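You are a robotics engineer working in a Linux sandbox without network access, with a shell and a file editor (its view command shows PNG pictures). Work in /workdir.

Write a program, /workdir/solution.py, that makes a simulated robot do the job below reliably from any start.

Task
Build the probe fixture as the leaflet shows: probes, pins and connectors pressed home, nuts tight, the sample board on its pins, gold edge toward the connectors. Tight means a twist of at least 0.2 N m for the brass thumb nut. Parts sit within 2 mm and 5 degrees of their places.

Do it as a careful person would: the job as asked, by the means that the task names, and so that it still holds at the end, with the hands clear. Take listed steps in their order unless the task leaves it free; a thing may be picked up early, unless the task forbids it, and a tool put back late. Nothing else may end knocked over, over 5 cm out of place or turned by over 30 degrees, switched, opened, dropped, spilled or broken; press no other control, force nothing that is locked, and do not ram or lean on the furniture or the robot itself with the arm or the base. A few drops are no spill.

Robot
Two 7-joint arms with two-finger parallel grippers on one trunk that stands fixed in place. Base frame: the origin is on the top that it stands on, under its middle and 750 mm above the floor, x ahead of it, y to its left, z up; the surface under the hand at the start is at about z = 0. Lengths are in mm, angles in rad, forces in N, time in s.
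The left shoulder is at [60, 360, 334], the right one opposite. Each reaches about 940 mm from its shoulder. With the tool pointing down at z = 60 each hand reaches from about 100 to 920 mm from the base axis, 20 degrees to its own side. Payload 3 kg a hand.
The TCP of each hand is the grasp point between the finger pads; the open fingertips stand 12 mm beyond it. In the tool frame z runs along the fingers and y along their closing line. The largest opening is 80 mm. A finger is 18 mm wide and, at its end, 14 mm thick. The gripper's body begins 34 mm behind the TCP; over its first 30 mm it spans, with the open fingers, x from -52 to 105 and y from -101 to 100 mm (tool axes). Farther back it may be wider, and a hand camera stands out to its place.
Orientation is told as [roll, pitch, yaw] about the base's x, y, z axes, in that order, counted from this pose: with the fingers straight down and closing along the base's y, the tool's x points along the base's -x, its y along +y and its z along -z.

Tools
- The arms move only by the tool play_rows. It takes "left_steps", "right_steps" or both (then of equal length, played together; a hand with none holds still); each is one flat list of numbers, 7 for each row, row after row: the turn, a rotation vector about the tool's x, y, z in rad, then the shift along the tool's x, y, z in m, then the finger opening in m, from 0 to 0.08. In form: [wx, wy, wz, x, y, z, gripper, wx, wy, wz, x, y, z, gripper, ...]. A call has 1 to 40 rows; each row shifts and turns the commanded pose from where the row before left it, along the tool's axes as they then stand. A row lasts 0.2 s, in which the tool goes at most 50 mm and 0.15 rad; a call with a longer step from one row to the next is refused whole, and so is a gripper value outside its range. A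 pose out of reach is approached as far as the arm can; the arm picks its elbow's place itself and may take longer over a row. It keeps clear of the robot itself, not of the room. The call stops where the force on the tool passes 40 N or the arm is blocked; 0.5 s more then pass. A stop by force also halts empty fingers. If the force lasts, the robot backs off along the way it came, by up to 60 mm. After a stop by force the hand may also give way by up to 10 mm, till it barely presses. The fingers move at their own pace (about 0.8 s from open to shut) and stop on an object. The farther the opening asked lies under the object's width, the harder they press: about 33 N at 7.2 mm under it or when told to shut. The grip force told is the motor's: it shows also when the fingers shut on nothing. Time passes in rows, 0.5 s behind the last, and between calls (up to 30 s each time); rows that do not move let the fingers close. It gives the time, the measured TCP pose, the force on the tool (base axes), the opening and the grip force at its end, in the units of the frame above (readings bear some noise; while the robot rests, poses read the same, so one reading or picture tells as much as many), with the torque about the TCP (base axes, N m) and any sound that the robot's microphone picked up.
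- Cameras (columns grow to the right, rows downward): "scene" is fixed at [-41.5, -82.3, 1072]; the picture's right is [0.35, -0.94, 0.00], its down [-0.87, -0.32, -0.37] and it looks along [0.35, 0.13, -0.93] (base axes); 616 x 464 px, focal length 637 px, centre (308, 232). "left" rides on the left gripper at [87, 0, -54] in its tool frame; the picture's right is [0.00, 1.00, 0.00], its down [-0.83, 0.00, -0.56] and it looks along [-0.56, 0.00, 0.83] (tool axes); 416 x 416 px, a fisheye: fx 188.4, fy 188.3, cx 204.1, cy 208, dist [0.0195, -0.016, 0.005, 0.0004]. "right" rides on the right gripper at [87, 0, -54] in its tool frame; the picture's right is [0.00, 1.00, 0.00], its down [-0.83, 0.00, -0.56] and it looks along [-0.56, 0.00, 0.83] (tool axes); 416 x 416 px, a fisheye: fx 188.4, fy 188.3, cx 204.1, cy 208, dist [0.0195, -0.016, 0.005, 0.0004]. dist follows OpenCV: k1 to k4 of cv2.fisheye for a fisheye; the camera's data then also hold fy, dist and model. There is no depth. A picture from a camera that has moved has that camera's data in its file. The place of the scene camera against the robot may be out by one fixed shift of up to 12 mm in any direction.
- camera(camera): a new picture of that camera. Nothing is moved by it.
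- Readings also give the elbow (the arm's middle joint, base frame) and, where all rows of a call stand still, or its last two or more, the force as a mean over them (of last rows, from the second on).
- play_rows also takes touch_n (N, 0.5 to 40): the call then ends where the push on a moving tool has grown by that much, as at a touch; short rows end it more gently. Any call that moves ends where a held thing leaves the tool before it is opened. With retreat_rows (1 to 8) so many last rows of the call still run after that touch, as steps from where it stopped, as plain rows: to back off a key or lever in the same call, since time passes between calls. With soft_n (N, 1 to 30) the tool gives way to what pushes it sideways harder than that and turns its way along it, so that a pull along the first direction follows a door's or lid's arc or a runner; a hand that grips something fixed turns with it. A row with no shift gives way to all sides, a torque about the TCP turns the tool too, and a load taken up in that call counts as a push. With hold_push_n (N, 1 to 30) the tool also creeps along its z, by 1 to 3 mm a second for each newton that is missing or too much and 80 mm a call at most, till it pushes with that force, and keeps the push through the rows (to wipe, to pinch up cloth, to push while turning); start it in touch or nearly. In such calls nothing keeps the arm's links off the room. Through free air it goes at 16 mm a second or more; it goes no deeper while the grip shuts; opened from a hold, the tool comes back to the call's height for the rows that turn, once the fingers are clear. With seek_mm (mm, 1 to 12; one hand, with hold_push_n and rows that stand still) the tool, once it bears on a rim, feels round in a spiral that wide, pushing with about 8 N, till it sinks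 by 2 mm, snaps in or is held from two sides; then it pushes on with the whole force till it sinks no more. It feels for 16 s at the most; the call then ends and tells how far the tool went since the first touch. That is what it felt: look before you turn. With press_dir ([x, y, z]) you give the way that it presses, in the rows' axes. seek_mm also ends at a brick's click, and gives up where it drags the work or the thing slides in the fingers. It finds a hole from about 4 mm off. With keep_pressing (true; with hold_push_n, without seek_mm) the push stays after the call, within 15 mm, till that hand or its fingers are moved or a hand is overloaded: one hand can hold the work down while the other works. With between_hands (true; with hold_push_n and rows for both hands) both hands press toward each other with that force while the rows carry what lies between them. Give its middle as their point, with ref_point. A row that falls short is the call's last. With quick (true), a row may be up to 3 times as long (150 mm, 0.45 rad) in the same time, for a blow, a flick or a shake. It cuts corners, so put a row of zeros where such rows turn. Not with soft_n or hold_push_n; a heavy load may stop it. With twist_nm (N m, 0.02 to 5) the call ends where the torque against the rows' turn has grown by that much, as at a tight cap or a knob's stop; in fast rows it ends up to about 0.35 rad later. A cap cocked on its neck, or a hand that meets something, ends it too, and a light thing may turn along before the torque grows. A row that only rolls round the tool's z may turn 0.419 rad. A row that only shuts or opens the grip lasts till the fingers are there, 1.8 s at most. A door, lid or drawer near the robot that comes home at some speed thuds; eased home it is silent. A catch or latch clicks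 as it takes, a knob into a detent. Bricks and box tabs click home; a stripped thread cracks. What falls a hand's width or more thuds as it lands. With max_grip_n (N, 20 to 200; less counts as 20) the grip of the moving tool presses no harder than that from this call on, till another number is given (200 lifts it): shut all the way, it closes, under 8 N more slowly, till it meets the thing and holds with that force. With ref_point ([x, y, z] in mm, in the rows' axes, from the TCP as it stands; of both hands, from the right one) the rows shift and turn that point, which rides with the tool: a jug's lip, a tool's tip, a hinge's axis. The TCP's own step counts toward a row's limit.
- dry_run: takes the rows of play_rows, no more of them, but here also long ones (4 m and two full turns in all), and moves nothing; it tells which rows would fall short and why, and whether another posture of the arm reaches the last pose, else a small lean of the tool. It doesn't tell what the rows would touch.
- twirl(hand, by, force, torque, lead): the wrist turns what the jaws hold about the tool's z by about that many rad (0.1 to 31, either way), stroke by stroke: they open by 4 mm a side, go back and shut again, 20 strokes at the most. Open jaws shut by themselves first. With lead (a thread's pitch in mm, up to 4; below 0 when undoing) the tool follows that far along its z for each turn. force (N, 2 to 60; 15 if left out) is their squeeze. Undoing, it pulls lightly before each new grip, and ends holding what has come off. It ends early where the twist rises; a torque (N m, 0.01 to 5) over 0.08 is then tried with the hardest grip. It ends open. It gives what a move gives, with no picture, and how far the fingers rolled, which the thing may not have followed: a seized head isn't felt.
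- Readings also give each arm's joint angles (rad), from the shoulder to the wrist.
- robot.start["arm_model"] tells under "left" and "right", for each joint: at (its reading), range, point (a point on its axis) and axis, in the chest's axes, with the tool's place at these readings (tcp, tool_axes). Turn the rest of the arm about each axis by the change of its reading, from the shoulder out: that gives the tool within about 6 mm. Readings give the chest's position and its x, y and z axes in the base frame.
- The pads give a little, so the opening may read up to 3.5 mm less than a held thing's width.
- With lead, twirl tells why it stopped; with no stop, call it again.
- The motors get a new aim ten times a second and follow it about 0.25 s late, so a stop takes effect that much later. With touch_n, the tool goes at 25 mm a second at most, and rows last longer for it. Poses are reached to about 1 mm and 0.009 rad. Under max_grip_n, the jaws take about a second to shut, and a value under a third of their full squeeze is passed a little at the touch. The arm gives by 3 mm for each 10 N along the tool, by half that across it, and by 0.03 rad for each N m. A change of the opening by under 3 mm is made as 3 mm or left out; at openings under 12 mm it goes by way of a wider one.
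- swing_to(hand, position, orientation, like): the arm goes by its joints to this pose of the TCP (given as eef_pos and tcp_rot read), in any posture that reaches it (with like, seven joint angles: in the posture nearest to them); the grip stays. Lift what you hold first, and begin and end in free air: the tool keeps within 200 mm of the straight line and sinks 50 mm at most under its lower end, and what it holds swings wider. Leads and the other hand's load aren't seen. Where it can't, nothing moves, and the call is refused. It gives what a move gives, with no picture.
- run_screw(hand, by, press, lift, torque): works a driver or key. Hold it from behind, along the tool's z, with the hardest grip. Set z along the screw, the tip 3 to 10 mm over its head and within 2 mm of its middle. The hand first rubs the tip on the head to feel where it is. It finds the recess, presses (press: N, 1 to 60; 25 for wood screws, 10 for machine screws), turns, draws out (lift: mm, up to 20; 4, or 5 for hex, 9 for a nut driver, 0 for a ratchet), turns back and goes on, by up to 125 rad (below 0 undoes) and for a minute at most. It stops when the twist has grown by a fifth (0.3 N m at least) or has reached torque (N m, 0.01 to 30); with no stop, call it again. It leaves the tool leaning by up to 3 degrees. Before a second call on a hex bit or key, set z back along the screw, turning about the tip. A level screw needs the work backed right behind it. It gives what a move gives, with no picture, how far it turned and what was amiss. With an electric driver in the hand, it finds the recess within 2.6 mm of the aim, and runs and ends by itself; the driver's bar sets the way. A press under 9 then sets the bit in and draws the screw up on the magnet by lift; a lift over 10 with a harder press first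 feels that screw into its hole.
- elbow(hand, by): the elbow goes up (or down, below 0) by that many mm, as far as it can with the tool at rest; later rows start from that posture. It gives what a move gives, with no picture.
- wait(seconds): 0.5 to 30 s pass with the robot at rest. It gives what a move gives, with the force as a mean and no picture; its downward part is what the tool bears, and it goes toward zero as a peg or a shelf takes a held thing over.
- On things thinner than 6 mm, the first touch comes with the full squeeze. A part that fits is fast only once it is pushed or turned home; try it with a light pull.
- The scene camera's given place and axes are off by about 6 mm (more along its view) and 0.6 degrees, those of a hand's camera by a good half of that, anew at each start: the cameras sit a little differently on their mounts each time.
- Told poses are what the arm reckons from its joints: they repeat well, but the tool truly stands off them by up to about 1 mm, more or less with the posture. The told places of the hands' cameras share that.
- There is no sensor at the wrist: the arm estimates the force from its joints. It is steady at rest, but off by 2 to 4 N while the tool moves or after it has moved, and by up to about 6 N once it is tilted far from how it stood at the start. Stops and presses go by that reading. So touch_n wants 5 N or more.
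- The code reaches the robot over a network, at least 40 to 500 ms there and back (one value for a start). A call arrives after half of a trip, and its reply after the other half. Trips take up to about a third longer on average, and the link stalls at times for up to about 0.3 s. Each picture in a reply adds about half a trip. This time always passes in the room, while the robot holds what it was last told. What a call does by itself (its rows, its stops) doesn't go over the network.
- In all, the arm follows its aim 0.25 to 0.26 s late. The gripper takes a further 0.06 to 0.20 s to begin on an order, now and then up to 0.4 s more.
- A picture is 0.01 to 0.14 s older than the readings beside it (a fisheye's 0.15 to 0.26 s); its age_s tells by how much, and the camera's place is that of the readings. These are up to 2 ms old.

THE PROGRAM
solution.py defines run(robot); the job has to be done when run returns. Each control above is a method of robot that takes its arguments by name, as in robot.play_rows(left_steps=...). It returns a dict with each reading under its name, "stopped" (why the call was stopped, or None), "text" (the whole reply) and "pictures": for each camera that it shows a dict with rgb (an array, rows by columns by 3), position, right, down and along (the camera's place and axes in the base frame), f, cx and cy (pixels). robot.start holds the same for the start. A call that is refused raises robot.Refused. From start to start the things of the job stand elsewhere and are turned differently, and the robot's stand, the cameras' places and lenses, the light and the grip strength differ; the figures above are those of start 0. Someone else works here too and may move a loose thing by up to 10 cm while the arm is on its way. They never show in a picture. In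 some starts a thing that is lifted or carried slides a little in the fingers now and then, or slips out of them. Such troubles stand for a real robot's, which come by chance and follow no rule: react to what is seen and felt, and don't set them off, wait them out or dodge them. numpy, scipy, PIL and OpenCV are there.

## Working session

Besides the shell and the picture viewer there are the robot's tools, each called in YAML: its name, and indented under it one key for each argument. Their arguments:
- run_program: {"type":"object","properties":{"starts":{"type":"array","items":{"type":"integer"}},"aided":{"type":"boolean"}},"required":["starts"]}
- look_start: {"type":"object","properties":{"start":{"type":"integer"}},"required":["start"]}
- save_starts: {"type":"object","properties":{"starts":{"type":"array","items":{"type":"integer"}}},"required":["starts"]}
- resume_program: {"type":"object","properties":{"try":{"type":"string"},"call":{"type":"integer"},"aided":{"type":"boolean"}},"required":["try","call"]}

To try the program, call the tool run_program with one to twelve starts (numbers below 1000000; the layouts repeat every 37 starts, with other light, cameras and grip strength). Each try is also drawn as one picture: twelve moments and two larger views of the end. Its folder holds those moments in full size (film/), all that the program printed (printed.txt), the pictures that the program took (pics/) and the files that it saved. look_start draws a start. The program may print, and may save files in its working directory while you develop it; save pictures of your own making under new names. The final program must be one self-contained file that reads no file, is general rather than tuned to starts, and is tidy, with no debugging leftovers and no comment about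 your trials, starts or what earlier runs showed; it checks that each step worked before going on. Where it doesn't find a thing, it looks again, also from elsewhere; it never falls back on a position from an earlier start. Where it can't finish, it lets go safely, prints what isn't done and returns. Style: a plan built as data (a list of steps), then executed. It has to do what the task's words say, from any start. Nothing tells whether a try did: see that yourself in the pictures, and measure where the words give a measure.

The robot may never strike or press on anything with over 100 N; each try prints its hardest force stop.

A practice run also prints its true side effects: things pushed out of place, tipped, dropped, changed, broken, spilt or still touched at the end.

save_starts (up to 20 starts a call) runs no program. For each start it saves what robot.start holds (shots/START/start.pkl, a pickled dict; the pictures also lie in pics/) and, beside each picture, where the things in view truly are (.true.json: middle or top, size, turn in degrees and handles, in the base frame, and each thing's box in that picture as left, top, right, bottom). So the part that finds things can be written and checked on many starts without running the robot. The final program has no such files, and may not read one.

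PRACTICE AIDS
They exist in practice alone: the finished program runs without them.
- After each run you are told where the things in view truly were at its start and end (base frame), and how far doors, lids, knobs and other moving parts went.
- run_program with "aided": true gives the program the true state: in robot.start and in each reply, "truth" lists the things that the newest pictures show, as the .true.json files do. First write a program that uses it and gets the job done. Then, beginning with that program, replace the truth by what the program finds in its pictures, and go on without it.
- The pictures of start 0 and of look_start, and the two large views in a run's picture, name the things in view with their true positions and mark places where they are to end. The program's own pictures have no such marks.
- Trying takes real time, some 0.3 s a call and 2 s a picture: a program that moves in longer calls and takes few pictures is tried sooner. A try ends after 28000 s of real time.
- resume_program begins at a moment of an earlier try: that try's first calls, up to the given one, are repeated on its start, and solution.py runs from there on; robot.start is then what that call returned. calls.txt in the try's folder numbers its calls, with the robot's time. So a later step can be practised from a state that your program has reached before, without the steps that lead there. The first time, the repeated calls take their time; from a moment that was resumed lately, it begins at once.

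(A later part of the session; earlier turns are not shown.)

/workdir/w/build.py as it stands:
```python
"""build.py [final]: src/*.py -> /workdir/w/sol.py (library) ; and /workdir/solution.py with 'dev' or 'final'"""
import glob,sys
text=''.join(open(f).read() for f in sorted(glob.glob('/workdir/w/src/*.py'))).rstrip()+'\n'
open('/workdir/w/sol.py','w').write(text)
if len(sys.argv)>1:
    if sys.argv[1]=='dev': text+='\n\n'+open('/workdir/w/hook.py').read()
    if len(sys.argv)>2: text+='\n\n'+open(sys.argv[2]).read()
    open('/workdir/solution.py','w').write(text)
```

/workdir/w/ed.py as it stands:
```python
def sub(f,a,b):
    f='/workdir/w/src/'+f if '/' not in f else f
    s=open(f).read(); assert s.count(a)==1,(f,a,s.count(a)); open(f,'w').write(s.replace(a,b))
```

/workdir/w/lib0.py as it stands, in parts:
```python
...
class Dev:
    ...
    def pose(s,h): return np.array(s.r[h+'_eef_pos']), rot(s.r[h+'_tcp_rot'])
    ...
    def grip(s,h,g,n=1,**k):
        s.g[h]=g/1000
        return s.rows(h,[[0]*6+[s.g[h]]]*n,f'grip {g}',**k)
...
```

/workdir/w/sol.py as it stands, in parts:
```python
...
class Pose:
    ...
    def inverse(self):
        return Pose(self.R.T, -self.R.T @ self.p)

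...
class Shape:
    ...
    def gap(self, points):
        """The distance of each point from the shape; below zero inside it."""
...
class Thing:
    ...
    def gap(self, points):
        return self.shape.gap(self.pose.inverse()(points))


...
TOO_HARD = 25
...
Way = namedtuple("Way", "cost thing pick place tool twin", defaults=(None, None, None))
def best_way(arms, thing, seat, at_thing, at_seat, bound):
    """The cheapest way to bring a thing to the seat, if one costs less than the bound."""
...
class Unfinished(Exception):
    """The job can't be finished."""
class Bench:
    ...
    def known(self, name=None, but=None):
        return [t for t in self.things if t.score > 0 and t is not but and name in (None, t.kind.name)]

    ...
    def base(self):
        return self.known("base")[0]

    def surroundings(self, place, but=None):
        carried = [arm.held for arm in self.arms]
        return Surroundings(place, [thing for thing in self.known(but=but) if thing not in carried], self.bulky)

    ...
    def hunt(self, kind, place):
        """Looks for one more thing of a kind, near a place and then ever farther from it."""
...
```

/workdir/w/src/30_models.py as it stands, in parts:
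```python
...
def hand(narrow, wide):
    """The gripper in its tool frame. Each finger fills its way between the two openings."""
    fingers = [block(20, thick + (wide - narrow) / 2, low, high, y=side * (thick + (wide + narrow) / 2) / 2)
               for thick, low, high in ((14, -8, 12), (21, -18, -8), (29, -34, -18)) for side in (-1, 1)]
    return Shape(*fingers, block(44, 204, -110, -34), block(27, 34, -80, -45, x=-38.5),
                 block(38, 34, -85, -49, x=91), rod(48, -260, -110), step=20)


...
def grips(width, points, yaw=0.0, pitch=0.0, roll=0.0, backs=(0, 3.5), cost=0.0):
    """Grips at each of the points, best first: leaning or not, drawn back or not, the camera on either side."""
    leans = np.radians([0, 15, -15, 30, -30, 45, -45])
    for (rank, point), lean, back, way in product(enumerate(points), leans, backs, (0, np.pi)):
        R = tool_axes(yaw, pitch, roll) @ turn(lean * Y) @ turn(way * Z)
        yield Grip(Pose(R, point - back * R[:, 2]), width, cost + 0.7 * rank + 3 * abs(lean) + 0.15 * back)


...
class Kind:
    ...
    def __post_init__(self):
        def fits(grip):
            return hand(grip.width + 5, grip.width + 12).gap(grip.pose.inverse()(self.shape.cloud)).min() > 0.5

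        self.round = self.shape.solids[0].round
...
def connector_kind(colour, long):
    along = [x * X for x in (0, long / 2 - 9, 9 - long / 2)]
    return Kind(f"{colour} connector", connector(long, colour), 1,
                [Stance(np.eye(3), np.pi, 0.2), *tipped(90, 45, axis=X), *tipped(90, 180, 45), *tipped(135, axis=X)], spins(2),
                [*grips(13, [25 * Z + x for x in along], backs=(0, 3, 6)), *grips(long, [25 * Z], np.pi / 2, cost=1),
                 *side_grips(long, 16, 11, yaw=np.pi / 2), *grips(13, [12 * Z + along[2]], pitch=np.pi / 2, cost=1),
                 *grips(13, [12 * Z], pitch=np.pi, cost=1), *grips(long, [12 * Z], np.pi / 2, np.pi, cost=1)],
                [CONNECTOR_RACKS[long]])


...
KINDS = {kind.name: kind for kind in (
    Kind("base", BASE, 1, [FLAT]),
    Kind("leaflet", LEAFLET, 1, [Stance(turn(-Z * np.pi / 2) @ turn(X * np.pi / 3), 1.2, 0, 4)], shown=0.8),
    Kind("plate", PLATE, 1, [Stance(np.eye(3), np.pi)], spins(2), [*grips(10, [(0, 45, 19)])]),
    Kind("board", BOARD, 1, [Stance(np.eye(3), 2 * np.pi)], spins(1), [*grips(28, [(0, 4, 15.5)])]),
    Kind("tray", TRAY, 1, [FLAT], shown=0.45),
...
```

```bash
cd /workdir/w/src; cat 60_arm.py 70_plan.py 80_bench.py
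```

```text
# ---------------------------------------------------------------- the arms

CARRY = 160


class Mishap(Exception):
    """Something went otherwise than planned; the step can be tried again."""


class Arm:
    """One arm: where it is and where it is told to be, what it holds, and its camera."""

    def __init__(self, robot, side):
        self.robot, self.side, self.sign = robot, side, 1 if side == "left" else -1
        self.shoulder = np.add(robot.start["arm_model"][side]["point"][0], robot.start["chest position"])
        self.rest = Pose(tool_axes(0), self.shoulder + [320, 240 * self.sign, 6])
        self.read(robot.start)
        self.aim, self.opening = self.pose, 80
        self.mount, self.white = MOUNT, None
        self.held, self.grip = None, None
        self.shunned = []

    def read(self, reply):
        roll, pitch, yaw = reply[f"{self.side}_tcp_rot"]
        self.pose = Pose(tool_axes(yaw, pitch, roll), reply[f"{self.side}_eef_pos"])
        self.gap = reply[f"{self.side}_opening"]

    def bearing(self, pose):
        """The tool's tilt, its yaw without the tilt, and how far that yaw is from the middle of the wrist's range."""
        tilt = tilt_of(-pose.R[:, 2])
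        x, y, _ = pose.p - self.shoulder
        middle = np.arctan2(y, x) - self.sign * np.pi / 4
        twist = wrap(Pose(turn(-tilt) @ pose.R).yaw + np.pi - middle)
        return tilt, middle + twist, twist

    def strain(self, pose):
        """How hard it is to come down to a pose: near zero at ease, large at a limit of the joints."""
        tilt, _, twist = self.bearing(pose)
        down = pose.R[:, 2]
        wrists = pose.p + np.linspace(0, max(0, CARRY - pose.p[2]), 4)[:, None] * Z - 207 * down - self.shoulder
        spans = np.hypot(wrists @ down, length(np.cross(wrists, down)) - 88)
        excess = [(215 - spans.min()) / 14, (spans.max() - 675) / 12, (abs(twist) - 2.1) / 0.2]
        failed = sum(np.exp(-(length(pose.p - other.p) / 25) ** 2 - (angle_between(pose, other) / 0.4) ** 2)
                     for other in self.shunned)
        return np.exp(np.minimum(excess, 9)).sum() + 10 * failed + 0.1 * abs(twist)

    def route(self, target, height):
        """Poses that lead up, across and over the target, around the shoulder and within the wrist's range."""
        ends = []
        for pose in (self.aim, target):
            tilt, yaw, _ = self.bearing(pose)
            ends.append([*pose.p[:2] - self.shoulder[:2], max(pose.p[2], height), yaw, *tilt])
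        ends = np.array(ends)
        change, nearest_end = ends[1] - ends[0], min(330, *length(ends[:, :2]))
        count = int(max(length(change[:3]) / 44, (abs(change[3]) + length(change[4:])) / 0.14)) + 2
        poses = []
        for x, y, z, yaw, *tilt in np.linspace(*ends, count):
            flat = np.array([x, y]) * max(1, nearest_end / np.hypot(x, y))
            poses.append(Pose(turn(tilt) @ tool_axes(yaw), [*flat + self.shoulder[:2], z]))
        return [poses[0], *poses, poses[-1]]

    def rows(self, poses, step, swing):
        """Rows that lead through the poses, none longer than step and swing."""
        rows = []
        for start, end in zip([self.aim, *poses], poses):
            vector, shift = turn_of(start.R.T @ end.R), start.R.T @ (end.p - start.p)
            count = int(max(length(shift) / step, length(vector) / swing)) + 1
            rows += [[*vector / count, *turn(-vector * i / count) @ shift / count / 1000, self.opening / 1000]
                     for i in range(count)]
        return np.array(rows)

    def steps(self, rows):
        return {f"{self.side}_steps": rows.ravel().tolist()}

    def reaches(self, poses):
        rows = self.rows(poses[:-1][::1 + len(poses) // 12] + poses[-1:], 200, 1.5)
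        return "fall short" not in self.robot.dry_run(**self.steps(rows))["text"]

    def play(self, poses, step=46, swing=0.145, **options):
        """Leads the tool through the poses. Tells whether one of the options stopped it, and what was heard."""
        rows = self.rows(poses, step, swing)
        for part in np.array_split(rows, (len(rows) + 39) // 40):
            reply = self.robot.play_rows(**self.steps(part), **options)
            self.read(reply)
            short = "out of reach" in reply["text"]
            if reply["stopped"] or short:
                break
        if reply["stopped"] or short or "hold_push_n" in options:
            self.aim = self.pose
        else:
            drift = 0.3 * turn_of(self.pose.R @ poses[-1].R.T), 0.3 * (self.pose.p - poses[-1].p)
            self.aim = poses[-1].turned(drift[0], poses[-1].p) + drift[1] * (self.held is None or not options)
        if self.held:
            self.held.pose = self.pose @ self.grip.pose.inverse()
            if self.gap < self.grip.width / 2:
                thing, self.held = self.held, None
                thing.score = 0
                raise Mishap(f"the {thing.kind.name} slipped out of the fingers")
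        if short or (reply["stopped"] and not options):
            self.shunned.append(poses[-1])
            raise Mishap(f"the {self.side} arm didn't get there: {reply['stopped'] or 'out of reach'}")
        return bool(reply["stopped"]), reply["text"]

    def go(self, target, **options):
        return self.play([target, target], **options)

    def open(self, opening):
        self.opening, self.held = min(80, opening), None
        self.play([self.aim])

    def shut(self):
        self.opening = 0
        self.play([self.aim])

    def press(self, force, **options):
        """Pushes straight down with this force."""
        return self.play([self.aim] * 5, hold_push_n=force, press_dir=(-self.aim.R[2]).tolist(), **options)

    def shoot(self):
        return self.robot.camera(camera=self.side)["pictures"][self.side], self.pose, round(self.gap)

    def view(self, picture, pose, gap):
        view = View(picture, pose @ self.mount, self.white)
        view.cover(hand(gap, gap), pose, grow=0.5)
        return view

    def look(self):
        return self.view(*self.shoot())


# ---------------------------------------------------------------- choosing grips

TOO_HARD = 25
FIXED = "base", "tray"

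# One way to have a part in hand: the part's pose, and by how much the fingers open around it.
Hold = namedtuple("Hold", "cost arm grip pose play")


class Surroundings:
    """What stands near a place, as points, to tell how cramped the hand would be there."""

    def __init__(self, place, things, bulky):
        groups = [(thing.pose(thing.shape.cloud), 1.3 if thing.kind.name in FIXED else 3.0, thing) for thing in things
                  if length(thing.middle - place) < thing.shape.radius + 300] + [(bulky, 8.0, None)]
        groups = [(points[(length((points - place)[:, :2]) < 260) & (points[:, 2] > place[2] - 70)], *rest)
                  for points, *rest in groups]
        self.points = np.vstack([points for points, _, _ in groups])
        self.owners = np.repeat(np.arange(len(groups)), [len(points) for points, _, _ in groups])
        self.margins, self.things = np.array([group[1] for group in groups]), [group[2] for group in groups]

    def costs(self, shape, tool):
        """For each neighbour, a cost that grows as the hand comes near it."""
        points = tool.inverse()(self.points)
        depth, across = points[:, 2], length(points[:, :2])
        near = (depth < 25) & (across < np.where(depth < -20, 135, 75))
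        gaps = np.full(len(self.things), 100.0)
        np.minimum.at(gaps, self.owners[near], shape.gap(points[near]))
        costs = 4 * np.exp(-gaps / self.margins)
        costs[-1] = min(costs[-1], 10)
        return costs

    def cramp(self, shape, tool):
        return self.costs(shape, tool).sum() + np.exp(min(9, -shape.lowest(tool) / 0.7))


def tilt_cost(tool):
    return 3 * max(0, 1 + tool.R[2, 2]) ** 0.5 + (TOO_HARD if tool.R[2, 2] > -0.6 else 0)


def holds(arms, grip, poses, surroundings, plays):
    """For each arm that can, the cheapest way to have a part in this grip at one of the poses."""
    best = {}
    for pose in poses:
        tool = pose @ grip.pose
        if tilt_cost(tool) > TOO_HARD:
            continue
        costs = {arm: arm.strain(tool) + tilt_cost(tool) for arm in arms}
        for rank, play in enumerate(plays):
            hopeful = [arm for arm in arms if costs[arm] + rank < (best[arm].cost if arm in best else TOO_HARD)]
            cramp = hopeful and surroundings.cramp(hand(grip.width, grip.width + play), tool)
            for arm in hopeful:
                if costs[arm] + rank + cramp < (best[arm].cost if arm in best else TOO_HARD):
                    best[arm] = Hold(costs[arm] + rank + cramp, arm, grip, pose, play)
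    return list(best.values())


def meeting(giver, given, taker, taken, twins):
    """Where two arms can hold one part in these grips: the cost, the giver's pose, and the part's twin for the taker."""
    best = TOO_HARD, None, None
    giving, taking = hand(given.width, given.width + 7), hand(taken.width, taken.width + 10)
    for twin in twins:
        other = given.pose.inverse() @ twin @ taken.pose
        if giving.gap(other(taking.cloud[:400])).min() < 0.5 or giving.gap(other(taking.cloud[400:])).min() < 3:
            continue
        toward = unit(Z - other.R[:, 2]) * -giver.sign
        side = unit(np.cross(toward, X if abs(toward[0]) < 0.9 else Y))
        for swing, roll in product((0, 0.5, -0.5), np.arange(12) * np.pi / 6):
            R = turn(swing * Z) @ turn(roll * Y) @ np.array([side, toward, np.cross(side, toward)])
            tool = Pose(R, (350, 0, 260))
            cost = sum(arm.strain(pose) + 2 * (1 + pose.R[2, 2]) ** 2 for arm, pose in ((giver, tool), (taker, tool @ other)))
            best = min(best, (cost + abs(swing), tool, twin), key=lambda choice: choice[0])
    return best


# How a part gets to its seat: straight, through the other hand (with place and tool), or by way of a free spot.
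Way = namedtuple("Way", "cost thing pick place tool twin", defaults=(None, None, None))


def best_way(arms, thing, seat, at_thing, at_seat, bound):
    """The cheapest way to bring a thing to the seat, if one costs less than the bound."""
    kind, best, picks, places = thing.kind, Way(bound, None, None), [], []
    here, there = ([pose @ twin for twin in kind.twins] for pose in (thing.pose, seat))
    for grip in kind.grips:
        if grip.cost + 1 > best.cost:
            break
        taken, put = holds(arms, grip, here, at_thing, (13, 7)), holds(arms, grip, there, at_seat, (7,))
        picks, places = picks + taken, places + put
        for pick, place in product(taken, put):
            if pick.arm is place.arm and grip.cost + pick.cost + place.cost < best.cost:
                best = Way(grip.cost + pick.cost + place.cost, thing, pick, place)
    pairs = [(4 + pick.cost + pick.grip.cost + place.cost + place.grip.cost, pick, place)
             for pick, place in product(picks, places) if pick.arm is not place.arm and kind.shape.radius < 50]
    for cost, pick, place in sorted(pairs, key=lambda pair: pair[0])[:1500]:
        if cost + 1 > best.cost:
            break
        extra, tool, twin = meeting(pick.arm, pick.grip, place.arm, place.grip, kind.twins[::3] if kind.round else kind.twins)
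        if tool and cost + extra < best.cost:
            best = Way(cost + extra, thing, pick, place, tool, twin)
    for pick in picks:
        if 15 + pick.cost + pick.grip.cost < best.cost:
            best = Way(15 + pick.cost + pick.grip.cost, thing, pick)
    return best


# ---------------------------------------------------------------- keeping track of the table

TABLE = 70, 540, -540, 660
LARGE = "base", "leaflet", "plate", "board", "tray"


class Unfinished(Exception):
    """The job can't be finished."""


class Bench:
    """The arms and what is known of the things before them. A thing with a score of zero is lost."""

    def __init__(self, robot):
        self.arms = [Arm(robot, "right"), Arm(robot, "left")]
        self.things, self.bulky = [], np.zeros((0, 3))

    def known(self, name=None, but=None):
        return [t for t in self.things if t.score > 0 and t is not but and name in (None, t.kind.name)]

    @property
    def base(self):
        return self.known("base")[0]

    def surroundings(self, place, but=None):
        carried = [arm.held for arm in self.arms]
        return Surroundings(place, [thing for thing in self.known(but=but) if thing not in carried], self.bulky)

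    def path(self, arm, target, lowest=CARRY):
        """The lowest route to the target that keeps the hand and its load off the leaflet."""
        points = hand(80, 80).cloud[::12]
        if arm.held:
            points = np.vstack([points, arm.grip.pose.inverse()(arm.held.shape.cloud[::5])])
        for height in (lowest, lowest + 60, lowest + 140):
            route = arm.route(target, height)
            if all(leaflet.gap(pose(points)).min() > 15 for leaflet in self.known("leaflet") for pose in route):
                break
        return [*route, target, target]

    def park(self, arm, lowest=CARRY):
        if length(arm.aim.p - arm.rest.p) > 10:
            arm.play(self.path(arm, arm.rest, lowest))

    def try_travel(self, arm, target, beyond=(), alone=True):
        """Takes the arm to the target, if it reaches that and the poses beyond it."""
        for other in self.arms:
            if alone and other is not arm:
                self.park(other)
        path = self.path(arm, target)
        if not arm.reaches([*path, *beyond]):
            arm.shunned.append([target, *beyond][-1])
            return False
        arm.play(path)
        return True

    def travel(self, arm, target, beyond=(), alone=True):
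        if not self.try_travel(arm, target, beyond, alone):
            raise Mishap(f"the {arm.side} arm doesn't reach the place in that posture")

    def look_at(self, point, earlier=()):
        """A close view of a point, from a side that the earlier views leave out."""
        near, options = self.surroundings(point + 60 * Z), []
        for yaw, pitch, far in product(np.arange(12) * np.pi / 6, (0, 0.35), (90, 130, 180)):
            R = tool_axes(yaw, pitch)
            pose = Pose(R, point - R @ [58 - 0.53 * far, 0, far])
            cost = far / 30 + pitch + near.cramp(hand(80, 80), pose + -20 * Z) + TOO_HARD * (pose.p[2] < 92)
            cost += sum(5 * np.exp(-length(pose(MOUNT.p) - view.eye.p) / 50) for view in earlier)
            for arm in self.arms:
                effort = length(pose.p - arm.aim.p) / 300 + 0.5 * abs(arm.bearing(pose)[1] - arm.bearing(arm.aim)[1])
                options.append((cost + effort + arm.strain(pose) + 100 * bool(arm.held), arm, pose))
        for _, arm, pose in sorted(options, key=lambda option: option[0])[:8]:
            arm.opening = 0 if arm.held else 80
            if self.try_travel(arm, pose):
                return arm.look()
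        raise Mishap("no hand reaches a place to look from")

    def sweep(self, shift=0):
        """Views of the whole table, taken with the free hands."""
        views = []
        for arm in [arm for arm in self.arms if not arm.held]:
            shots, arm.opening = [], 80
            for i, y in enumerate(np.arange(590, 140, -110) if arm.sign > 0 else np.arange(-510, 160, 110)):
                if self.try_travel(arm, Pose(tool_axes(0, 0.2), (315 + 90 * ((i + shift) % 2), y, CARRY))):
                    shots.append(arm.shoot())
            if arm.white is None:
                arm.mount, arm.white = calibrate([picture for picture, _, _ in shots])
            views += [arm.view(*shot) for shot in shots]
        return views

    def missing(self, kind):
        return kind.count - len(self.known(kind.name))

    def note(self, thing):
        if thing.kind.name == "leaflet":
            thing.shape = LEAFLET_STAND
        self.things.append(straighten(thing))

    def locate(self, kinds, views, area, levels):
        """Notes the missing things of these kinds that the views show: first those that are easy to tell."""
        for kind, tray in product(kinds, self.known("tray")):
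            for place in kind.racks:
                thing = Thing(kind.shape, tray.pose @ Pose(p=place), kind, Stance(np.eye(3), 0, 0, place[2]))
                if self.missing(kind) and not any(overlap(thing, other) for other in self.known()):
                    if settle(thing, nearest(views, thing.middle), self.known(), 1.0).score > 0.33:
                        self.note(thing)
        for easy, kind in product((True, False), kinds):
            stances = kind.stances[:1] if easy else kind.stances
            where = (400, 640, -400, 400) if kind.name == "leaflet" else area
            for thing in find(kind, self.missing(kind), views, where, levels, self.known(), stances):
                if thing.score < SURE and not easy:
                    thing = self.look_closer(thing, views)
                if thing and (thing.score >= SURE or not easy):
                    self.note(thing)

    def look_closer(self, thing, views):
        """The doubtful thing as closer views show it, if they do."""
        if thing.kind.name == "leaflet":
            return thing
        for _ in range(2):
            views.append(self.look_at(thing.middle, views))
        level = thing.shape.lowest(thing.pose)
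        found = find(thing.kind, 1, views, around(thing.middle, 25), [level], self.known(), thing.kind.stances)
        return found[0] if found else None

    def hunt(self, kind, place):
        """Looks for one more thing of a kind, near a place and then ever farther from it."""
        place, views, missing = np.array([*place[:2], 20]), [], self.missing(kind)
        levels = (12, 45, 80) if kind.name in LARGE else (4, 37, 70)[:2 + any(t.seat for t in self.known("plate"))]
        for reach, ring, count in ((50, 0, 2), (170, 90, 4), (330, 220, 6), (1200, 0, 0)):
            for angle in np.arange(count) * 2 * np.pi / max(1, count):
                spot = place + ring * np.array([np.cos(angle), np.sin(angle), 0])
                views.append(self.look_at(np.clip(spot, (130, -480, 0), (460, 600, 50)), views))
            views += [] if count else self.sweep(1)
            area = np.clip(around(place, reach), np.repeat(TABLE[::2], 2), np.repeat(TABLE[1::2], 2))
            self.locate([kind], views, area, levels)
            if self.missing(kind) < missing:
                return
        raise Unfinished(f"the {kind.name} wasn't found")

    def survey(self):
        for arm in self.arms:
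            self.park(arm, lowest=340)
        views = self.sweep()
        self.bulky = find_bulky(views, (90, 620, -700, 800))
        self.locate([KINDS[name] for name in LARGE], views, TABLE, [17])
        area = TABLE
        for tray in self.known("tray"):
            area = np.clip(around(tray.middle, 260), (70, 70, -700, -700), (540, 540, 700, 700))
            for x, y in ((-55, 10), (-55, 90), (55, 90), (55, 10)):
                views.append(self.look_at(tray.pose((x, y, 15)), views))
        self.locate([kind for kind in KINDS.values() if kind.name not in LARGE], views, area, [5])

    def find_lost(self):
        """Looks again for whatever is no longer where it was thought to be."""
        for thing in [thing for thing in self.things if thing.score == 0]:
            self.hunt(thing.kind, thing.middle)
            self.things.remove(thing)
        if not self.known("base"):
            self.hunt(KINDS["base"], np.array([300, 100, 0]))
        self.move_base(self.base.pose)

    def move_base(self, pose):
        self.base.pose = pose
        for thing in self.things:
            if thing.seat:
                thing.pose = pose @ thing.seat

    def check_base(self, view):
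        """Fits the base to a new view."""
        base, others = self.base, self.known(but=self.base)
        level = Pose(turn(base.pose.yaw * Z), base.pose.p * [1, 1, 0])
        self.move_base(fit(base.shape, level, [view], [0, 0, 0.02, 2, 2, 0.4], others))
        if match(base, [view], others) < 0.2:
            base.score = 0
            raise Mishap("the base isn't where it was")
```

```bash
cd /workdir/w/src; cat 85_job.py 90_plan.py; cd ..; cat dv.py t24.py ed.py tab.py
```

```text
# ---------------------------------------------------------------- the skills

THREAD_PITCH = 1.5


class Job(Bench):
    """What the robot does with the parts. Each skill checks its result and raises Mishap if it is amiss."""

    def creep(self, arm, target, step=10):
        """Goes on to the target till something is touched twice. Tells how far it stays short, and what was heard."""
        heard = ""
        for _ in range(2):
            touched, text = arm.go(target, step=step, touch_n=6)
            heard += text
            if not touched or length(arm.pose.p - target.p) < 2:
                break
        return length(arm.pose.p - target.p) * touched, heard

    def grasp(self, arm, thing, grip, play, giver=None):
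        """Checks the thing's place from close by, goes in and shuts the fingers on it."""
        tool = thing.pose @ grip.pose
        back = -55 * tool.R[:, 2]
        arm.opening = grip.width + play
        self.travel(arm, tool + back, [tool], alone=not giver)
        view, others = arm.look(), self.known(but=thing)
        if giver:
            others = [Thing(hand(round(giver.gap), round(giver.gap)), giver.pose)]
        doubt = [0.01, 0.01, 0.01, 1.5, 1.5, 1.5] if giver else [0.01, 0.01, 0.1, 3, 3, 0.5]
        thing.pose = fit(thing.shape, thing.pose, [view], doubt, others)
        if not giver and match(thing, [view], others) < 0.45 * min(thing.score, 0.5):
            thing.score = 0
            raise Mishap(f"the {thing.kind.name} isn't where it was")
        target = thing.pose @ grip.pose
        arm.go(target + back * 0.6)
        short, _ = self.creep(arm, target)
        if short < 4:
            arm.shut()
        if short >= 4 or not -3.5 < arm.gap - grip.width < 2.5:
            arm.shunned.append(tool)
            arm.open(grip.width + play)
            arm.go(arm.aim + back, step=15)
            thing.score *= bool(giver)
            raise Mishap(f"the fingers didn't get hold of the {thing.kind.name}")
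        arm.held, arm.grip = thing, grip._replace(pose=grip.pose @ Pose(p=-short * Z))

    def check_hold(self, arm, view):
        """Fits the held part to a new view, since it may have slid or turned between the pads."""
        thing, tool, tried = arm.held, arm.pose, []
        for slide, lean in ((0, 0), (3, 0), (6, 0), (9, 0), (-3, 0), (0, 1e-3), (0, 0.15), (0, -0.15), (4, 0.15), (4, -0.15)):
            doubt = [0.015 * bool(lean), 0.1 * bool(lean), 0.015 * bool(lean), 1.2, 0.4, 1.5]
            start = thing.pose.turned(lean * tool.R[:, 1], tool.p) + -slide * Z
            pose = fit(thing.shape, start, [view], doubt, axes=tool.R, pivot=tool.p)
            tried.append((match(Thing(thing.shape, pose), [view]) - 0.003 * abs(slide) - 0.03 * bool(lean), pose))
        score, pose = max(tried, key=lambda trial: trial[0])
        if score > 0.15:
            thing.pose, arm.grip = pose, arm.grip._replace(pose=pose.inverse() @ tool)
        return score > 0.15

    def release(self, arm):
        arm.open(max(arm.gap + 7, 18))
        arm.go(arm.aim + 50 * Z, step=20)

    def hand_over(self, way):
        giver, taker, thing = way.pick.arm, way.place.arm, way.thing
        self.travel(giver, way.tool)
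        self.check_hold(giver, giver.look())
        thing.pose = thing.pose @ way.twin
        giver.grip = giver.grip._replace(pose=way.twin.inverse() @ giver.grip.pose)
        self.grasp(taker, thing, way.place.grip, 10, giver)
        giver.open(giver.gap + 7)
        giver.go(giver.aim + -70 * giver.aim.R[:, 2], step=15)
        return taker

    def set_down(self, arm):
        """Lays the held part on a free spot of the table."""
        thing, grip, options = arm.held, arm.grip, []
        taken = np.vstack([self.bulky, *[other.pose(other.shape.cloud[::4]) for other in self.known(but=thing)]])
        spots = np.array(list(product(spread(130, 440, 25), spread(-420, 520, 25))))
        room = np.array([length(taken[:, :2] - spot).min() for spot in spots]) - thing.shape.radius
        merit = np.minimum(room, 70) - 0.04 * length(spots - arm.pose.p[:2]) - 0.1 * np.abs(spots[:, 1])
        level = thing.pose.turned(-tilt_of(-arm.pose.R[:, 2]), thing.middle)
        level = min((level, thing.pose), key=lambda pose: thing.shape.middle @ pose.R[2] + pose.p[2] - thing.shape.lowest(pose))
        for i in best_apart(merit - merit.min(), spots, 60, 6):
            poses = [Pose(spin.R @ level.R, [*spots[i], 0] - spin.R @ level.R @ thing.shape.middle) for spin in spins(12)]
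            poses = [pose + -min(pose(thing.shape.cloud)[:, 2].min(), hand(20, 20).lowest(pose @ grip.pose) - 1) * Z for pose in poses]
            for hold in holds([arm], grip, poses, self.surroundings(poses[0].p, thing), (7,)):
                options.append((hold.cost - 0.2 * merit[i], hold.pose @ grip.pose))
        for _, tool in sorted(options, key=lambda option: option[0]):
            if self.try_travel(arm, tool + 25 * Z, [tool]):
                self.creep(arm, tool + -2 * Z, step=3)
                self.release(arm)
                thing.score = 0
                return
        raise Unfinished(f"there is no free spot for the {thing.kind.name}")

    def fetch(self, step):
        """Takes a part of the step's kind in a grip that suits its seat. Tells which arm has it, if one has."""
        kind, seat = KINDS[step.part], self.base.pose @ step.seat
        if all(thing.seat for thing in self.known(step.part)):
            self.hunt(kind, (self.known("tray") + [self.base])[0].middle)
        way, at_seat = Way(2 * TOO_HARD, None, None), self.surroundings(seat.p + 20 * Z)
        for thing in [thing for thing in self.known(step.part) if not thing.seat]:
            way = min(way, best_way(self.arms, thing, seat, self.surroundings(thing.middle, thing), at_seat, way.cost),
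                      key=lambda way: way.cost)
        if not way.thing:
            raise Unfinished(f"the fingers find no room around the {step.part}")
        arm, way.thing.pose = way.pick.arm, way.pick.pose
        self.grasp(arm, way.thing, way.pick.grip, way.pick.play)
        arm.go(arm.aim + 30 * Z, step=10)
        if not way.place:
            self.set_down(arm)
            raise Mishap(f"the {step.part} was laid where it can be gripped better")
        return self.hand_over(way) if way.tool else arm

    def insert(self, arm, step):
        """Brings the held part over its seat and puts it on. Tells whether it went home."""
        thing, seat = arm.held, self.base.pose @ step.seat
        twins = [seat @ twin for twin in thing.kind.twins]
        options = holds([arm], arm.grip, twins, self.surroundings(seat.p + 20 * Z), (7,))
        if not options:
            return False
        seat = self.base.pose.inverse() @ options[0].pose

        def over(height):
            return self.base.pose @ (seat + height * Z) @ arm.grip.pose

        def align():
            view = arm.look()
            held = self.check_hold(arm, view)
            self.check_base(view)
            return held

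        self.travel(arm, over(CARRY - over(0).p[2]), [over(0)])
        align()
        for seek in (3, 4, 6):
            arm.go(over(step.entry + 9), step=30)
            if not align():
                return False
            arm.go(over(step.entry + 3))
            _, heard = arm.go(over(step.rest - 0.5), step=step.pace, touch_n=6)
            if "snap" in heard:
                arm.press(step.push)
            elif step.snaps or step.rest or arm.pose.p[2] - over(0).p[2] > 1.5:
                heard += arm.press(step.push, seek_mm=seek)[1]
            off = arm.pose.p - over(step.rest).p
            if "snap" in heard if step.snaps else off[2] < 2 and length(off[:2]) < 3.5:
                thing.seat = seat + step.rest * Z
                return True
            arm.go(arm.aim + (step.entry + 5 - off[2]) * Z, step=8)
        return False

    def check_seat(self, arm, thing):
        """Checks in a picture, and if that leaves a doubt in two more, that the part sits where it should."""
        views = [arm.look()]
        for _ in range(3):
            self.check_base(views[-1])
            seen = [Thing(thing.shape, fit(thing.shape, thing.pose + rise * Z, views, [0.01, 0.01, 0.02, 0.5, 0.5, 2],
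                                           self.known(but=thing))) for rise in (0, 3.5, 7)]
            score, off = max((match(one, views, self.known(but=thing)), length(one.middle - thing.middle)) for one in seen)
            if score > 0.2 and off < 2:
                return
            views.append(self.look_at(thing.middle, views))
        thing.score, thing.seat = 0, None
        raise Mishap(f"the {thing.kind.name} doesn't sit on its seat")

    def mount(self, step):
        arm = next((arm for arm in self.arms if arm.held), None) or self.fetch(step)
        thing = arm.held
        if not self.insert(arm, step):
            self.set_down(arm)
            raise Mishap(f"the {step.part} didn't go home")
        if step.rest:
            self.stroke(arm, self.free_turn(arm, thing, arm.aim))
        self.release(arm)
        self.check_seat(arm, thing)

    def free_turn(self, arm, nut, tool, most=3.2):
        """How far the tool can turn the nut from this pose on."""
        near, shape = self.surroundings(nut.middle, nut), hand(25, 35)
        for angle in np.arange(0, most + 0.1, 0.2):
            pose = tool.turned(-angle * Z, nut.pose.p)
            if arm.strain(pose) + near.cramp(shape, pose) > 4:
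                return max(0, angle - 0.2)
        return most

    def stroke(self, arm, angle, lead=THREAD_PITCH, **options):
        """Turns the tool clockwise about the nut, sinking with the thread. Tells whether the twist stopped it."""
        start, axis = arm.aim, (arm.aim @ arm.grip.pose.inverse()).p
        upright = start.R[2, 2] < -0.999
        count = int(abs(angle) / (0.4 if upright else 0.14)) + 1
        poses = [start.turned(-a * Z, axis) + -a * lead / (2 * np.pi) * Z for a in np.linspace(0, angle, count + 1)]
        return arm.play([*poses, poses[-1]], **{"swing": 0.41 if upright else 0.145, **options})[0]

    def tighten(self, step):
        """Runs the nut down its stud, stroke by stroke, till the twist shows that it is tight."""
        nut = min(self.known("nut"), key=lambda nut: length(nut.pose.p - self.base.pose(step.seat.p)))
        grip, options = nut.kind.grips[0], []
        for arm, spin in product(self.arms, nut.kind.twins):
            tool = Pose(spin.R, nut.pose.p) @ grip.pose
            angle = self.free_turn(arm, nut, tool)
            twist = arm.bearing(tool)[2] - angle / 2
            options.append((abs(twist) / 3 - angle + length(arm.aim.p - tool.p) / 1000, arm, tool.R, angle))
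        _, arm, R, angle = min(options, key=lambda option: option[0])
        if angle < 0.6:
            raise Unfinished("the hand has no room to turn the nut")

        def start():
            return Pose(R, nut.pose(grip.pose.p))

        arm.opening = 35
        self.travel(arm, start() + 30 * Z, [start()])
        self.check_base(arm.look())
        if self.creep(arm, start())[0] > 3:
            self.release(arm)
            raise Mishap("the fingers didn't get down to the nut")
        arm.grip, tight, turned = grip, False, 0
        while not tight and turned < 70:
            arm.shut()
            if abs(arm.gap - grip.width) > 2.5:
                break
            stopped = self.stroke(arm, angle, THREAD_PITCH * (nut.seat.p[2] > step.seat.p[2]), twist_nm=0.3)
            done = arm.bearing(start())[1] - arm.bearing(arm.pose)[1]
            turned += max(done, 0.5)
            nut.seat = Pose(p=np.maximum(step.seat.p, nut.seat.p - done * THREAD_PITCH / (2 * np.pi) * Z))
            self.move_base(self.base.pose)
            self.turn_back(arm, start())
            if stopped or turned > 42:
                arm.shut()
                tight = self.stroke(arm, 0.6, 0, swing=0.1, twist_nm=0.23)
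                self.stroke(arm, 0.3 * tight, 0)
                if not tight:
                    self.turn_back(arm, start())
        arm.open(35)
        arm.go(arm.aim + 45 * Z, step=20)
        if not tight:
            raise Mishap("the nut doesn't get tight")
        nut.seat = step.seat
        self.check_seat(arm, nut)

    def turn_back(self, arm, start):
        arm.opening = 35
        angle = arm.bearing(start)[1] - arm.bearing(arm.aim)[1]
        turns = np.linspace(angle, 0, int(abs(angle) / 0.39) + 2)[1:]
        arm.play([arm.aim, *[start.turned(-a * Z, start.p) for a in turns], start], swing=0.41)

    def do(self, step):
        for _ in range(8):
            try:
                if self.things:
                    self.find_lost()
                return step.skill(self, step) if step.part else step.skill(self)
            except Mishap as mishap:
                print(f"{step.name}: {mishap}.")
        raise Unfinished("it failed again and again")

    def clear_away(self):
        """Lays down whatever is still held and takes both hands away."""
        for arm in self.arms:
            try:
                if arm.held:
                    self.set_down(arm)
                self.park(arm)
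            except (Mishap, Unfinished) as trouble:
                print(f"While clearing away: {trouble}.")


# ---------------------------------------------------------------- the plan

# seat: where the part's foot ends, in the base's frame; entry: how far above that it first meets the fixture;
# push: the force to seat it (N); snaps: whether it must be heard to go home; rest: how high it stays till it is
# turned; pace: the length of a row while it feels its way down.
Step = namedtuple("Step", "name skill part seat entry push snaps rest pace", defaults=(None, None, 0, 0, False, 0, 4))


def mount(part, x, y, level, **how):
    return Step(f"put the {part} at ({x}, {y})", Job.mount, part, Pose(p=(x, y, level)), **how)


PLAN = [
    Step("find the parts", Job.survey),
    *[mount(f"{colour} probe", x, y, 36, entry=10, push=18, snaps=True)
      for colour, places in SOCKETS.items() for x, y in places],
    *[mount("pin", x, y, 36, entry=10, push=26, snaps=True) for x, y in BUSHINGS],
    mount("grey connector", -45, -66, 37, entry=9, push=26, snaps=True),
    mount("green connector", 45, -66, 37, entry=9, push=26, snaps=True),
    *[mount("spacer", x, y, 35, entry=44, push=8) for x, y in STUDS],
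    mount("plate", 0, 20, 64, entry=30, push=10),
    *[step for x, y in STUDS for step in (
        mount("nut", x, y, 69, entry=10, push=6, rest=7.5, pace=1),
        Step(f"tighten the nut at ({x}, {y})", Job.tighten, "nut", Pose(p=(x, y, 69))))],
    mount("board", 0, 20, 83, entry=11, push=6, pace=2),
]


def run(robot):
    job, left = Job(robot), list(PLAN)
    try:
        while left:
            job.do(left[0])
            left.pop(0)
    except (Unfinished, robot.Refused) as reason:
        print(f"Stopped, because {reason}. Not done: {'; '.join(step.name for step in left)}.")
    job.clear_away()
    if not left:
        print("The fixture is built.")
import sys,glob,pickle; sys.path.insert(0,'/workdir/w')
from sol import *
import sol
def shots(run): return pickle.load(open(glob.glob(f'/workdir/runs/{run}')[0]+'/shots.pkl','rb'))
def toolpose(read,h):
    r=read[h+'_tcp_rot']; return Pose(tool_axes(r[2],r[1],r[0]),read[h+'_eef_pos'])
RUNS=[f'013_start{i}' for i in (1,2,3,6,8,9,12,17,20,24,26,28)]
def overlay(view,items,centre=None,size=60,scale=6,others=(),label=''):
    """upright crop with the traced edges"""
    if centre is None: c=np.array([208,208.]); size=208
    else: c=np.round(view.project(np.array(centre,float)))
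    M=np.array([[-scale,0,(c[0]+size)*scale],[0,-scale,(c[1]+size)*scale]],float)
    im=cv2.warpAffine(np.uint8(view.rgb[:,:,::-1]),M,(int(2*size*scale),int(2*size*scale)),flags=cv2.INTER_CUBIC)
    for k,(sh,po) in enumerate(items):
        _,px,n,_=trace(view,sh,po,others)
        for p,nn in zip(px,n):
            t=np.array([-nn[1],nn[0]])*2.0/scale
            a=M@[*(p-t),1]; b=M@[*(p+t),1]
            cv2.line(im,tuple(int(v*8) for v in a),tuple(int(v*8) for v in b),(255,0,255),1,cv2.LINE_AA,3)
    cv2.putText(im,label,(3,14),0,0.5,(0,255,255),1)
    return im
def montage(ims,cols,out='/workdir/w/m.png'):
    h=max(i.shape[0] for i in ims); w=max(i.shape[1] for i in ims)
    M=np.zeros(((len(ims)+cols-1)//cols*h,cols*w,3),np.uint8)
    for k,i in enumerate(ims):
        r,c=divmod(k,cols); M[r*h:r*h+i.shape[0],c*w:c*w+i.shape[1]]=i
    cv2.imwrite(out,M)

def hand_shape(o):
    f=[block(20,14,-8,12,None,0,s*(o/2+7)) for s in(-1,1)]+[block(20,18,-20,-8,None,0,s*(o/2+14)) for s in(-1,1)]+[block(20,26,-34,-20,None,0,s*(o/2+17)) for s in(-1,1)]
    return Shape(block(44,204,-110,-34),*f,step=50)
NOM=Pose(Rotation.from_matrix(np.array([[0,1,0],[-.8271,0,-.562],[-.562,0,.8271]]).T).as_matrix(),[86.55,0,-53.35])
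def mount(e): return NOM.turned(np.array(e[:3]),NOM.p)+np.array(e[3:6])
def pts_of(view,shape,pose):
    P,D,F=shape.outline(pose.inverse()(view.eye.p)[None]); return pose(P[0]),D[0]@pose.R.T,F[0]
def ba(build,x0,sig,windows=(5,4,3,2,1.5,1,1,1),verbose=False,eps=None):
    """build(x)-> list of (view,shape,pose,others); views' eye set by build (copy)"""
    x=np.array(x0,float); sig=np.array(sig,float)
    for w in windows:
        items=build(x); C=[]
        for v,sh,po,oth in items:
            P,D,F=pts_of(v,sh,po); px=v.project(P); al=v.project(P+D)-px
            k=F&unhidden(v,P,[Thing(sh,po),*oth])&(length(al)>.25*188/length(P-v.eye.p))
            n=unit(al[k])[:,::-1]*[-1,1]
            if k.sum()==0: C.append((k,px[k],n,np.zeros(0),np.zeros(0))); continue
            o,c=edge_offsets(v,px[k],n,w); C.append((k,px[k],n,o,c/(1+(o/(.6*w))**2)/w**2*4))
        J=[]
        for i in range(len(x)):
            d=np.zeros(len(x)); h=min(sig[i]*.3,.2); d[i]=h; col=[]
            if h==0: J.append(np.zeros(sum(len(c[3]) for c in C))); continue
            for (v,sh,po,_),(k,px,n,o,c) in zip(build(x+d),C):
                P=pts_of(v,sh,po)[0]
                col.append(((v.project(P[k])-px)*n).sum(-1)/h*sig[i] if len(P)==len(k) else np.zeros(k.sum()))
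            J.append(np.concatenate(col))
        J=np.array(J).T; o=np.concatenate([c[3] for c in C]); W=np.concatenate([c[4] for c in C])
        H=J.T@(J*W[:,None])+np.eye(len(x))
        x=x+sig*np.linalg.solve(H,J.T@(W*o)-(x-x0)/np.where(sig>0,sig,1))
        if verbose: print(w,len(o),np.sqrt((W*o*o).sum()/W.sum()).round(3),np.round(x,3))
    return x,np.sqrt((W*o*o).sum()/W.sum()),np.sqrt(np.diag(np.linalg.inv(H)))*sig
import copy
def views_of(S,idx,M=NOM):
    out=[]
    for i in idx:
        s=S[i]; T=toolpose(s['read'],s['cam']); v=View(s['pic'],T@M[s['cam']][0],M[s['cam']][1]) if isinstance(M,dict) else View(s['pic'],T@M); v.T=T; v.cam=s['cam']
        v.cover(hand_shape(s['read'][s['cam']+'_opening']),T,grow=1.5 if isinstance(M,dict) else 6); out.append(v)
    return out
def re_eye(v,M,k=1):
    v.lines(0); u=copy.copy(v); u.eye=v.T@M; u.focal=v.focal*np.float32(k); return u
def flat(x,y,z,yaw): return Pose(turn(Z*yaw),[x,y,z])
_cache={}
def calib(run):
    import os
    f=f'/workdir/w/cal_{run}.pkl'
    if os.path.exists(f): return {h:(Pose(*v[:2]),v[2]) for h,v in pickle.load(open(f,'rb')).items()}
    S=shots(run); M={}
    for h in('left','right'):
        P=[s['pic'] for s in S if s['cam']==h and s['read'][h+'_opening']>79.5][:6]
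        if P: M[h]=calibrate(P)
    pickle.dump({h:(m.R,m.p,w) for h,(m,w) in M.items()},open(f,'wb')); return M
def truth(run):
    S=shots(run); T={}
    for s in S:
        for t in s['truth'] or []: T[(t['name'],tuple(t['centre']))]=t
    return list(T.values())

NAMES={'fixture base':'base','white spacer':'spacer','guide plate':'plate','green sample board':'board','locating pin':'pin','brass thumb nut':'nut'}
def descr(sh,po):
    c=po((sh.cloud.min(0)+sh.cloud.max(0))/2)
    return f"({c[0]:.1f},{c[1]:.1f},{c[2]:.1f}) tilt {np.degrees(np.arccos(np.clip(po.R[2,2],-1,1))):.0f} yaw {np.degrees(po.yaw):.0f}"
from dv import *
import time,os,types
np.set_printoptions(precision=0,suppress=True,linewidth=200)
def fake():
    st=pickle.load(open('/workdir/shots/0/start.pkl','rb')); return types.SimpleNamespace(start=st)
def world(run):
    job=Job(fake()); f=f'/workdir/w/world_{run}.pkl'
    if os.path.exists(f):
        L,job.bulky=pickle.load(open(f,'rb'))
        for n,R,p,s in L: job.things.append(Thing(LEAFLET_STAND if n=='leaflet' else KINDS[n].shape,Pose(R,p),KINDS[n],None,s))
        return job
    t0=time.process_time()
    S=shots(run); M=calib(run); V=views_of(S,[0,1,2,3,4,5,10,11,12,13,14],M); job.look_closer=lambda t,v:t
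    job.bulky=find_bulky(V,(90,620,-700,800)); job.locate([KINDS[n] for n in LARGE],V,TABLE,[17])
    V+=views_of(S,[8,9],M); tray=job.known('tray')[0]
    job.locate([k for k in KINDS.values() if k.name not in LARGE],V,np.clip(around(tray.middle,260),(70,70,-700,-700),(540,540,700,700)),[5])
    print(run,f'{time.process_time()-t0:.0f}s',' '.join(f'{t.kind.name[:4]}{t.score*100:.0f}' for t in job.things),'missing',[k.name for k in KINDS.values() if job.missing(k)])
    pickle.dump(([(t.kind.name,t.pose.R,t.pose.p,t.score) for t in job.things],job.bulky),open(f,'wb')); return job
def hd(h):
    tool=h.pose@h.grip.pose; tilt,yaw,tw=h.arm.bearing(tool)
    return f"{h.arm.side[0]} c{h.cost:.1f} g{h.grip.cost:.1f} w{h.grip.width} t{np.degrees(length(tilt)):.0f} z{tool.p[2]:.0f}"
if __name__=='__main__':
  for run in [f'013_start{a}' for a in sys.argv[1:]]:
    job=world(run); out=[]; t00=time.process_time()
    for step in PLAN:
        if step.skill is not Job.mount: continue
        t0=time.process_time(); seat=job.base.pose@step.seat
        way,at=Way(2*TOO_HARD,None,None),job.surroundings(seat.p+20*Z)
        for th in [t for t in job.known(step.part) if not t.seat]:
            way=min(way,best_way(job.arms,th,seat,job.surroundings(th.middle,th),at,way.cost),key=lambda w:w.cost)
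        dt=time.process_time()-t0
        if not way.thing: print('  ',step.part,'NONE'); continue
        out.append(f'{way.pick.arm.side[0]}{way.cost:.0f}')
        if way.cost>6 or way.tool or dt>4: print('  ',step.part,f'{way.cost:.1f} {dt:.1f}s',descr(way.thing.shape,way.thing.pose),'|',hd(way.pick),'|',hd(way.place) if way.place else 'RELAY','|',(np.degrees(way.pick.arm.bearing(way.tool)[0]),np.degrees([way.pick.arm.bearing(way.tool)[1]])) if way.tool else '')
        way.thing.seat=step.seat; job.move_base(job.base.pose)
    print(run,' '.join(out),f'{time.process_time()-t00:.0f}s',flush=True)
def sub(f,a,b):
    f='/workdir/w/src/'+f if '/' not in f else f
    s=open(f).read(); assert s.count(a)==1,(f,a,s.count(a)); open(f,'w').write(s.replace(a,b))
import json,glob,collections
names=collections.Counter()
for s in range(37):
    T={}
    for c in ('scene','left','right'):
        for t in json.load(open(f'shots/{s}/pics/000_{c}.true.json'))['things']:
            T[(t['name'],tuple(t['centre']))]=t
    out=[]
    for (n,c),t in sorted(T.items()):
        names[n]+=1
        if 'probe' in n or 'locating' in n: continue
        if n=='white spacer' and t['tilt']==0 and t['foot_top_z'][0]==7: continue
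        extra={k:v for k,v in t.items() if k not in('name','centre','size','yaw','tilt','foot_top_z','box')}
        nn=''.join(w[:3] for w in n.split())
        out.append(f"{nn}{tuple(int(x) for x in c)} y{t['yaw']:.0f}"+(f" t{t['tilt']}" if t['tilt'] else '')+(f" z{t['foot_top_z'][0]:.0f}" if 'base' not in n and 'board' not in n else '')+(str(extra) if extra else ''))
    print(s,'; '.join(out))
print(names)
```

View /workdir/start0/pics/000_scene.png

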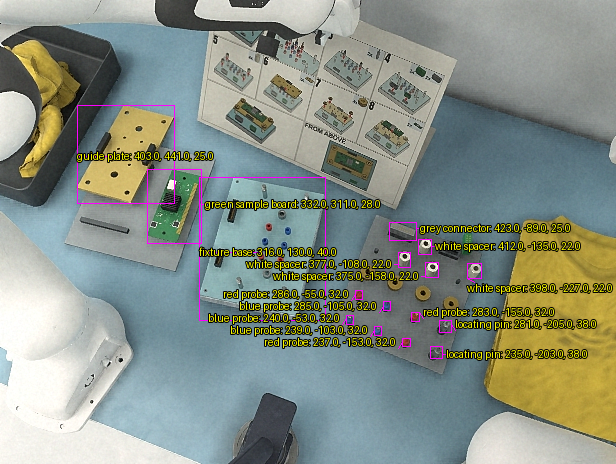

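```bash
cd /workdir/w; cat > /tmp/e1.py <<'EOF'
from ed import sub
sub('30_models.py','''            return hand(grip.width + 5, grip.width + 12).gap(grip.pose.inverse()(self.shape.cloud)).min() > 0.5
''','''            fingers = hand(grip.width + 5, grip.width + 12)
            return (fingers.gap(grip.pose.inverse()(self.shape.cloud)).min() > 0.5
                    and self.shape.gap(grip.pose(fingers.cloud)).min() > 0.3)
''')
sub('30_models.py','''[*grips(28, [(0, 4, 15.5)])]''','''[*grips(28, [(0, 4, 15.5)], backs=(0, 3, 6))]''')
sub('30_models.py','''*grips(13, [12 * Z], pitch=np.pi, cost=1), *grips(long, [12 * Z], np.pi / 2, np.pi, cost=1)],''',
'''*grips(13, [12 * Z], pitch=np.pi, cost=1), *grips(long, [12 * Z], np.pi / 2, np.pi, cost=1),
                 *grips(28, [14 * Z + x for x in along], roll=np.pi / 2, backs=(4, 7), cost=1)],''')
sub('85_job.py','''        way, at_seat = Way(2 * TOO_HARD, None, None), self.surroundings(seat.p + 20 * Z)
        for thing in [thing for thing in self.known(step.part) if not thing.seat]:
            way = min(way, best_way(self.arms, thing, seat, self.surroundings(thing.middle, thing), at_seat, way.cost),
                      key=lambda way: way.cost)
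        if not way.thing:
            raise Unfinished(f"the fingers find no room around the {step.part}")
        arm,''','''        way = self.choose([thing for thing in self.known(step.part) if not thing.seat], seat)
        arm,''')
sub('85_job.py','''        kind, seat = KINDS[step.part], self.base.pose @ step.seat
        if all(thing.seat for thing in self.known(step.part)):
            self.hunt(kind, (self.known("tray") + [self.base])[0].middle)
''','''        seat = self.base.pose @ step.seat
        if all(thing.seat for thing in self.known(step.part)):
            self.hunt(KINDS[step.part], (self.known("tray") + [self.base])[0].middle)
''')
sub('85_job.py','''    def fetch(self, step):''','''    def choose(self, things, seat):
        """The cheapest way to bring one of the things to the seat. Easy ways are sought first."""
        at_seat = self.surroundings(seat.p + 20 * Z)
        for bound in (2.5, 5, 10, 2 * TOO_HARD):
            way = Way(bound, None, None)
            for thing in things:
                other = best_way(self.arms, thing, seat, self.surroundings(thing.middle, thing), at_seat, way.cost)
                way = other if other.thing else way
            if way.thing:
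                return way
        raise Unfinished(f"the fingers find no room around the {things[0].kind.name}")

    def fetch(self, step):''')
sub('/workdir/w/t24.py','''        way,at=Way(2*TOO_HARD,None,None),job.surroundings(seat.p+20*Z)
        for th in [t for t in job.known(step.part) if not t.seat]:
            way=min(way,best_way(job.arms,th,seat,job.surroundings(th.middle,th),at,way.cost),key=lambda w:w.cost)
''','''        way=job.choose([t for t in job.known(step.part) if not t.seat],seat)
''')
EOF
python3 /tmp/e1.py && python3 build.py && export OMP_NUM_THREADS=1 && (timeout 500 python3 t24.py 1 2 3 6 8 9 > o1.txt & timeout 500 python3 t24.py 12 17 20 24 26 28 > o2.txt; wait; cat o1.txt o2.txt); head -20 ../runs/014_start9/calls.txt; ls ../runs/014_start9
```

```text
1 1.1 s play_rows
2 2.5 s play_rows
3 5.6 s play_rows
4 9.3 s play_rows
5 12.4 s play_rows
6 12.8 s camera
7 16.8 s play_rows
8 17.2 s camera
9 19.9 s play_rows
10 22.2 s play_rows
11 23.7 s play_rows
12 24.1 s camera
13 26.9 s play_rows
14 27.3 s camera
15 28.8 s play_rows
16 30.4 s play_rows
17 32.1 s play_rows
18 32.5 s camera
19 35.0 s play_rows
20 41.1 s play_rows
calls.txt
film
film.png
log.txt
pics
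printed.txt
shots.pkl
solution.pyTraceback (most recent call last):
  File "/tmp/e1.py", line 1, in <module>
    from ed import sub
ModuleNotFoundError: No module named 'ed'
```

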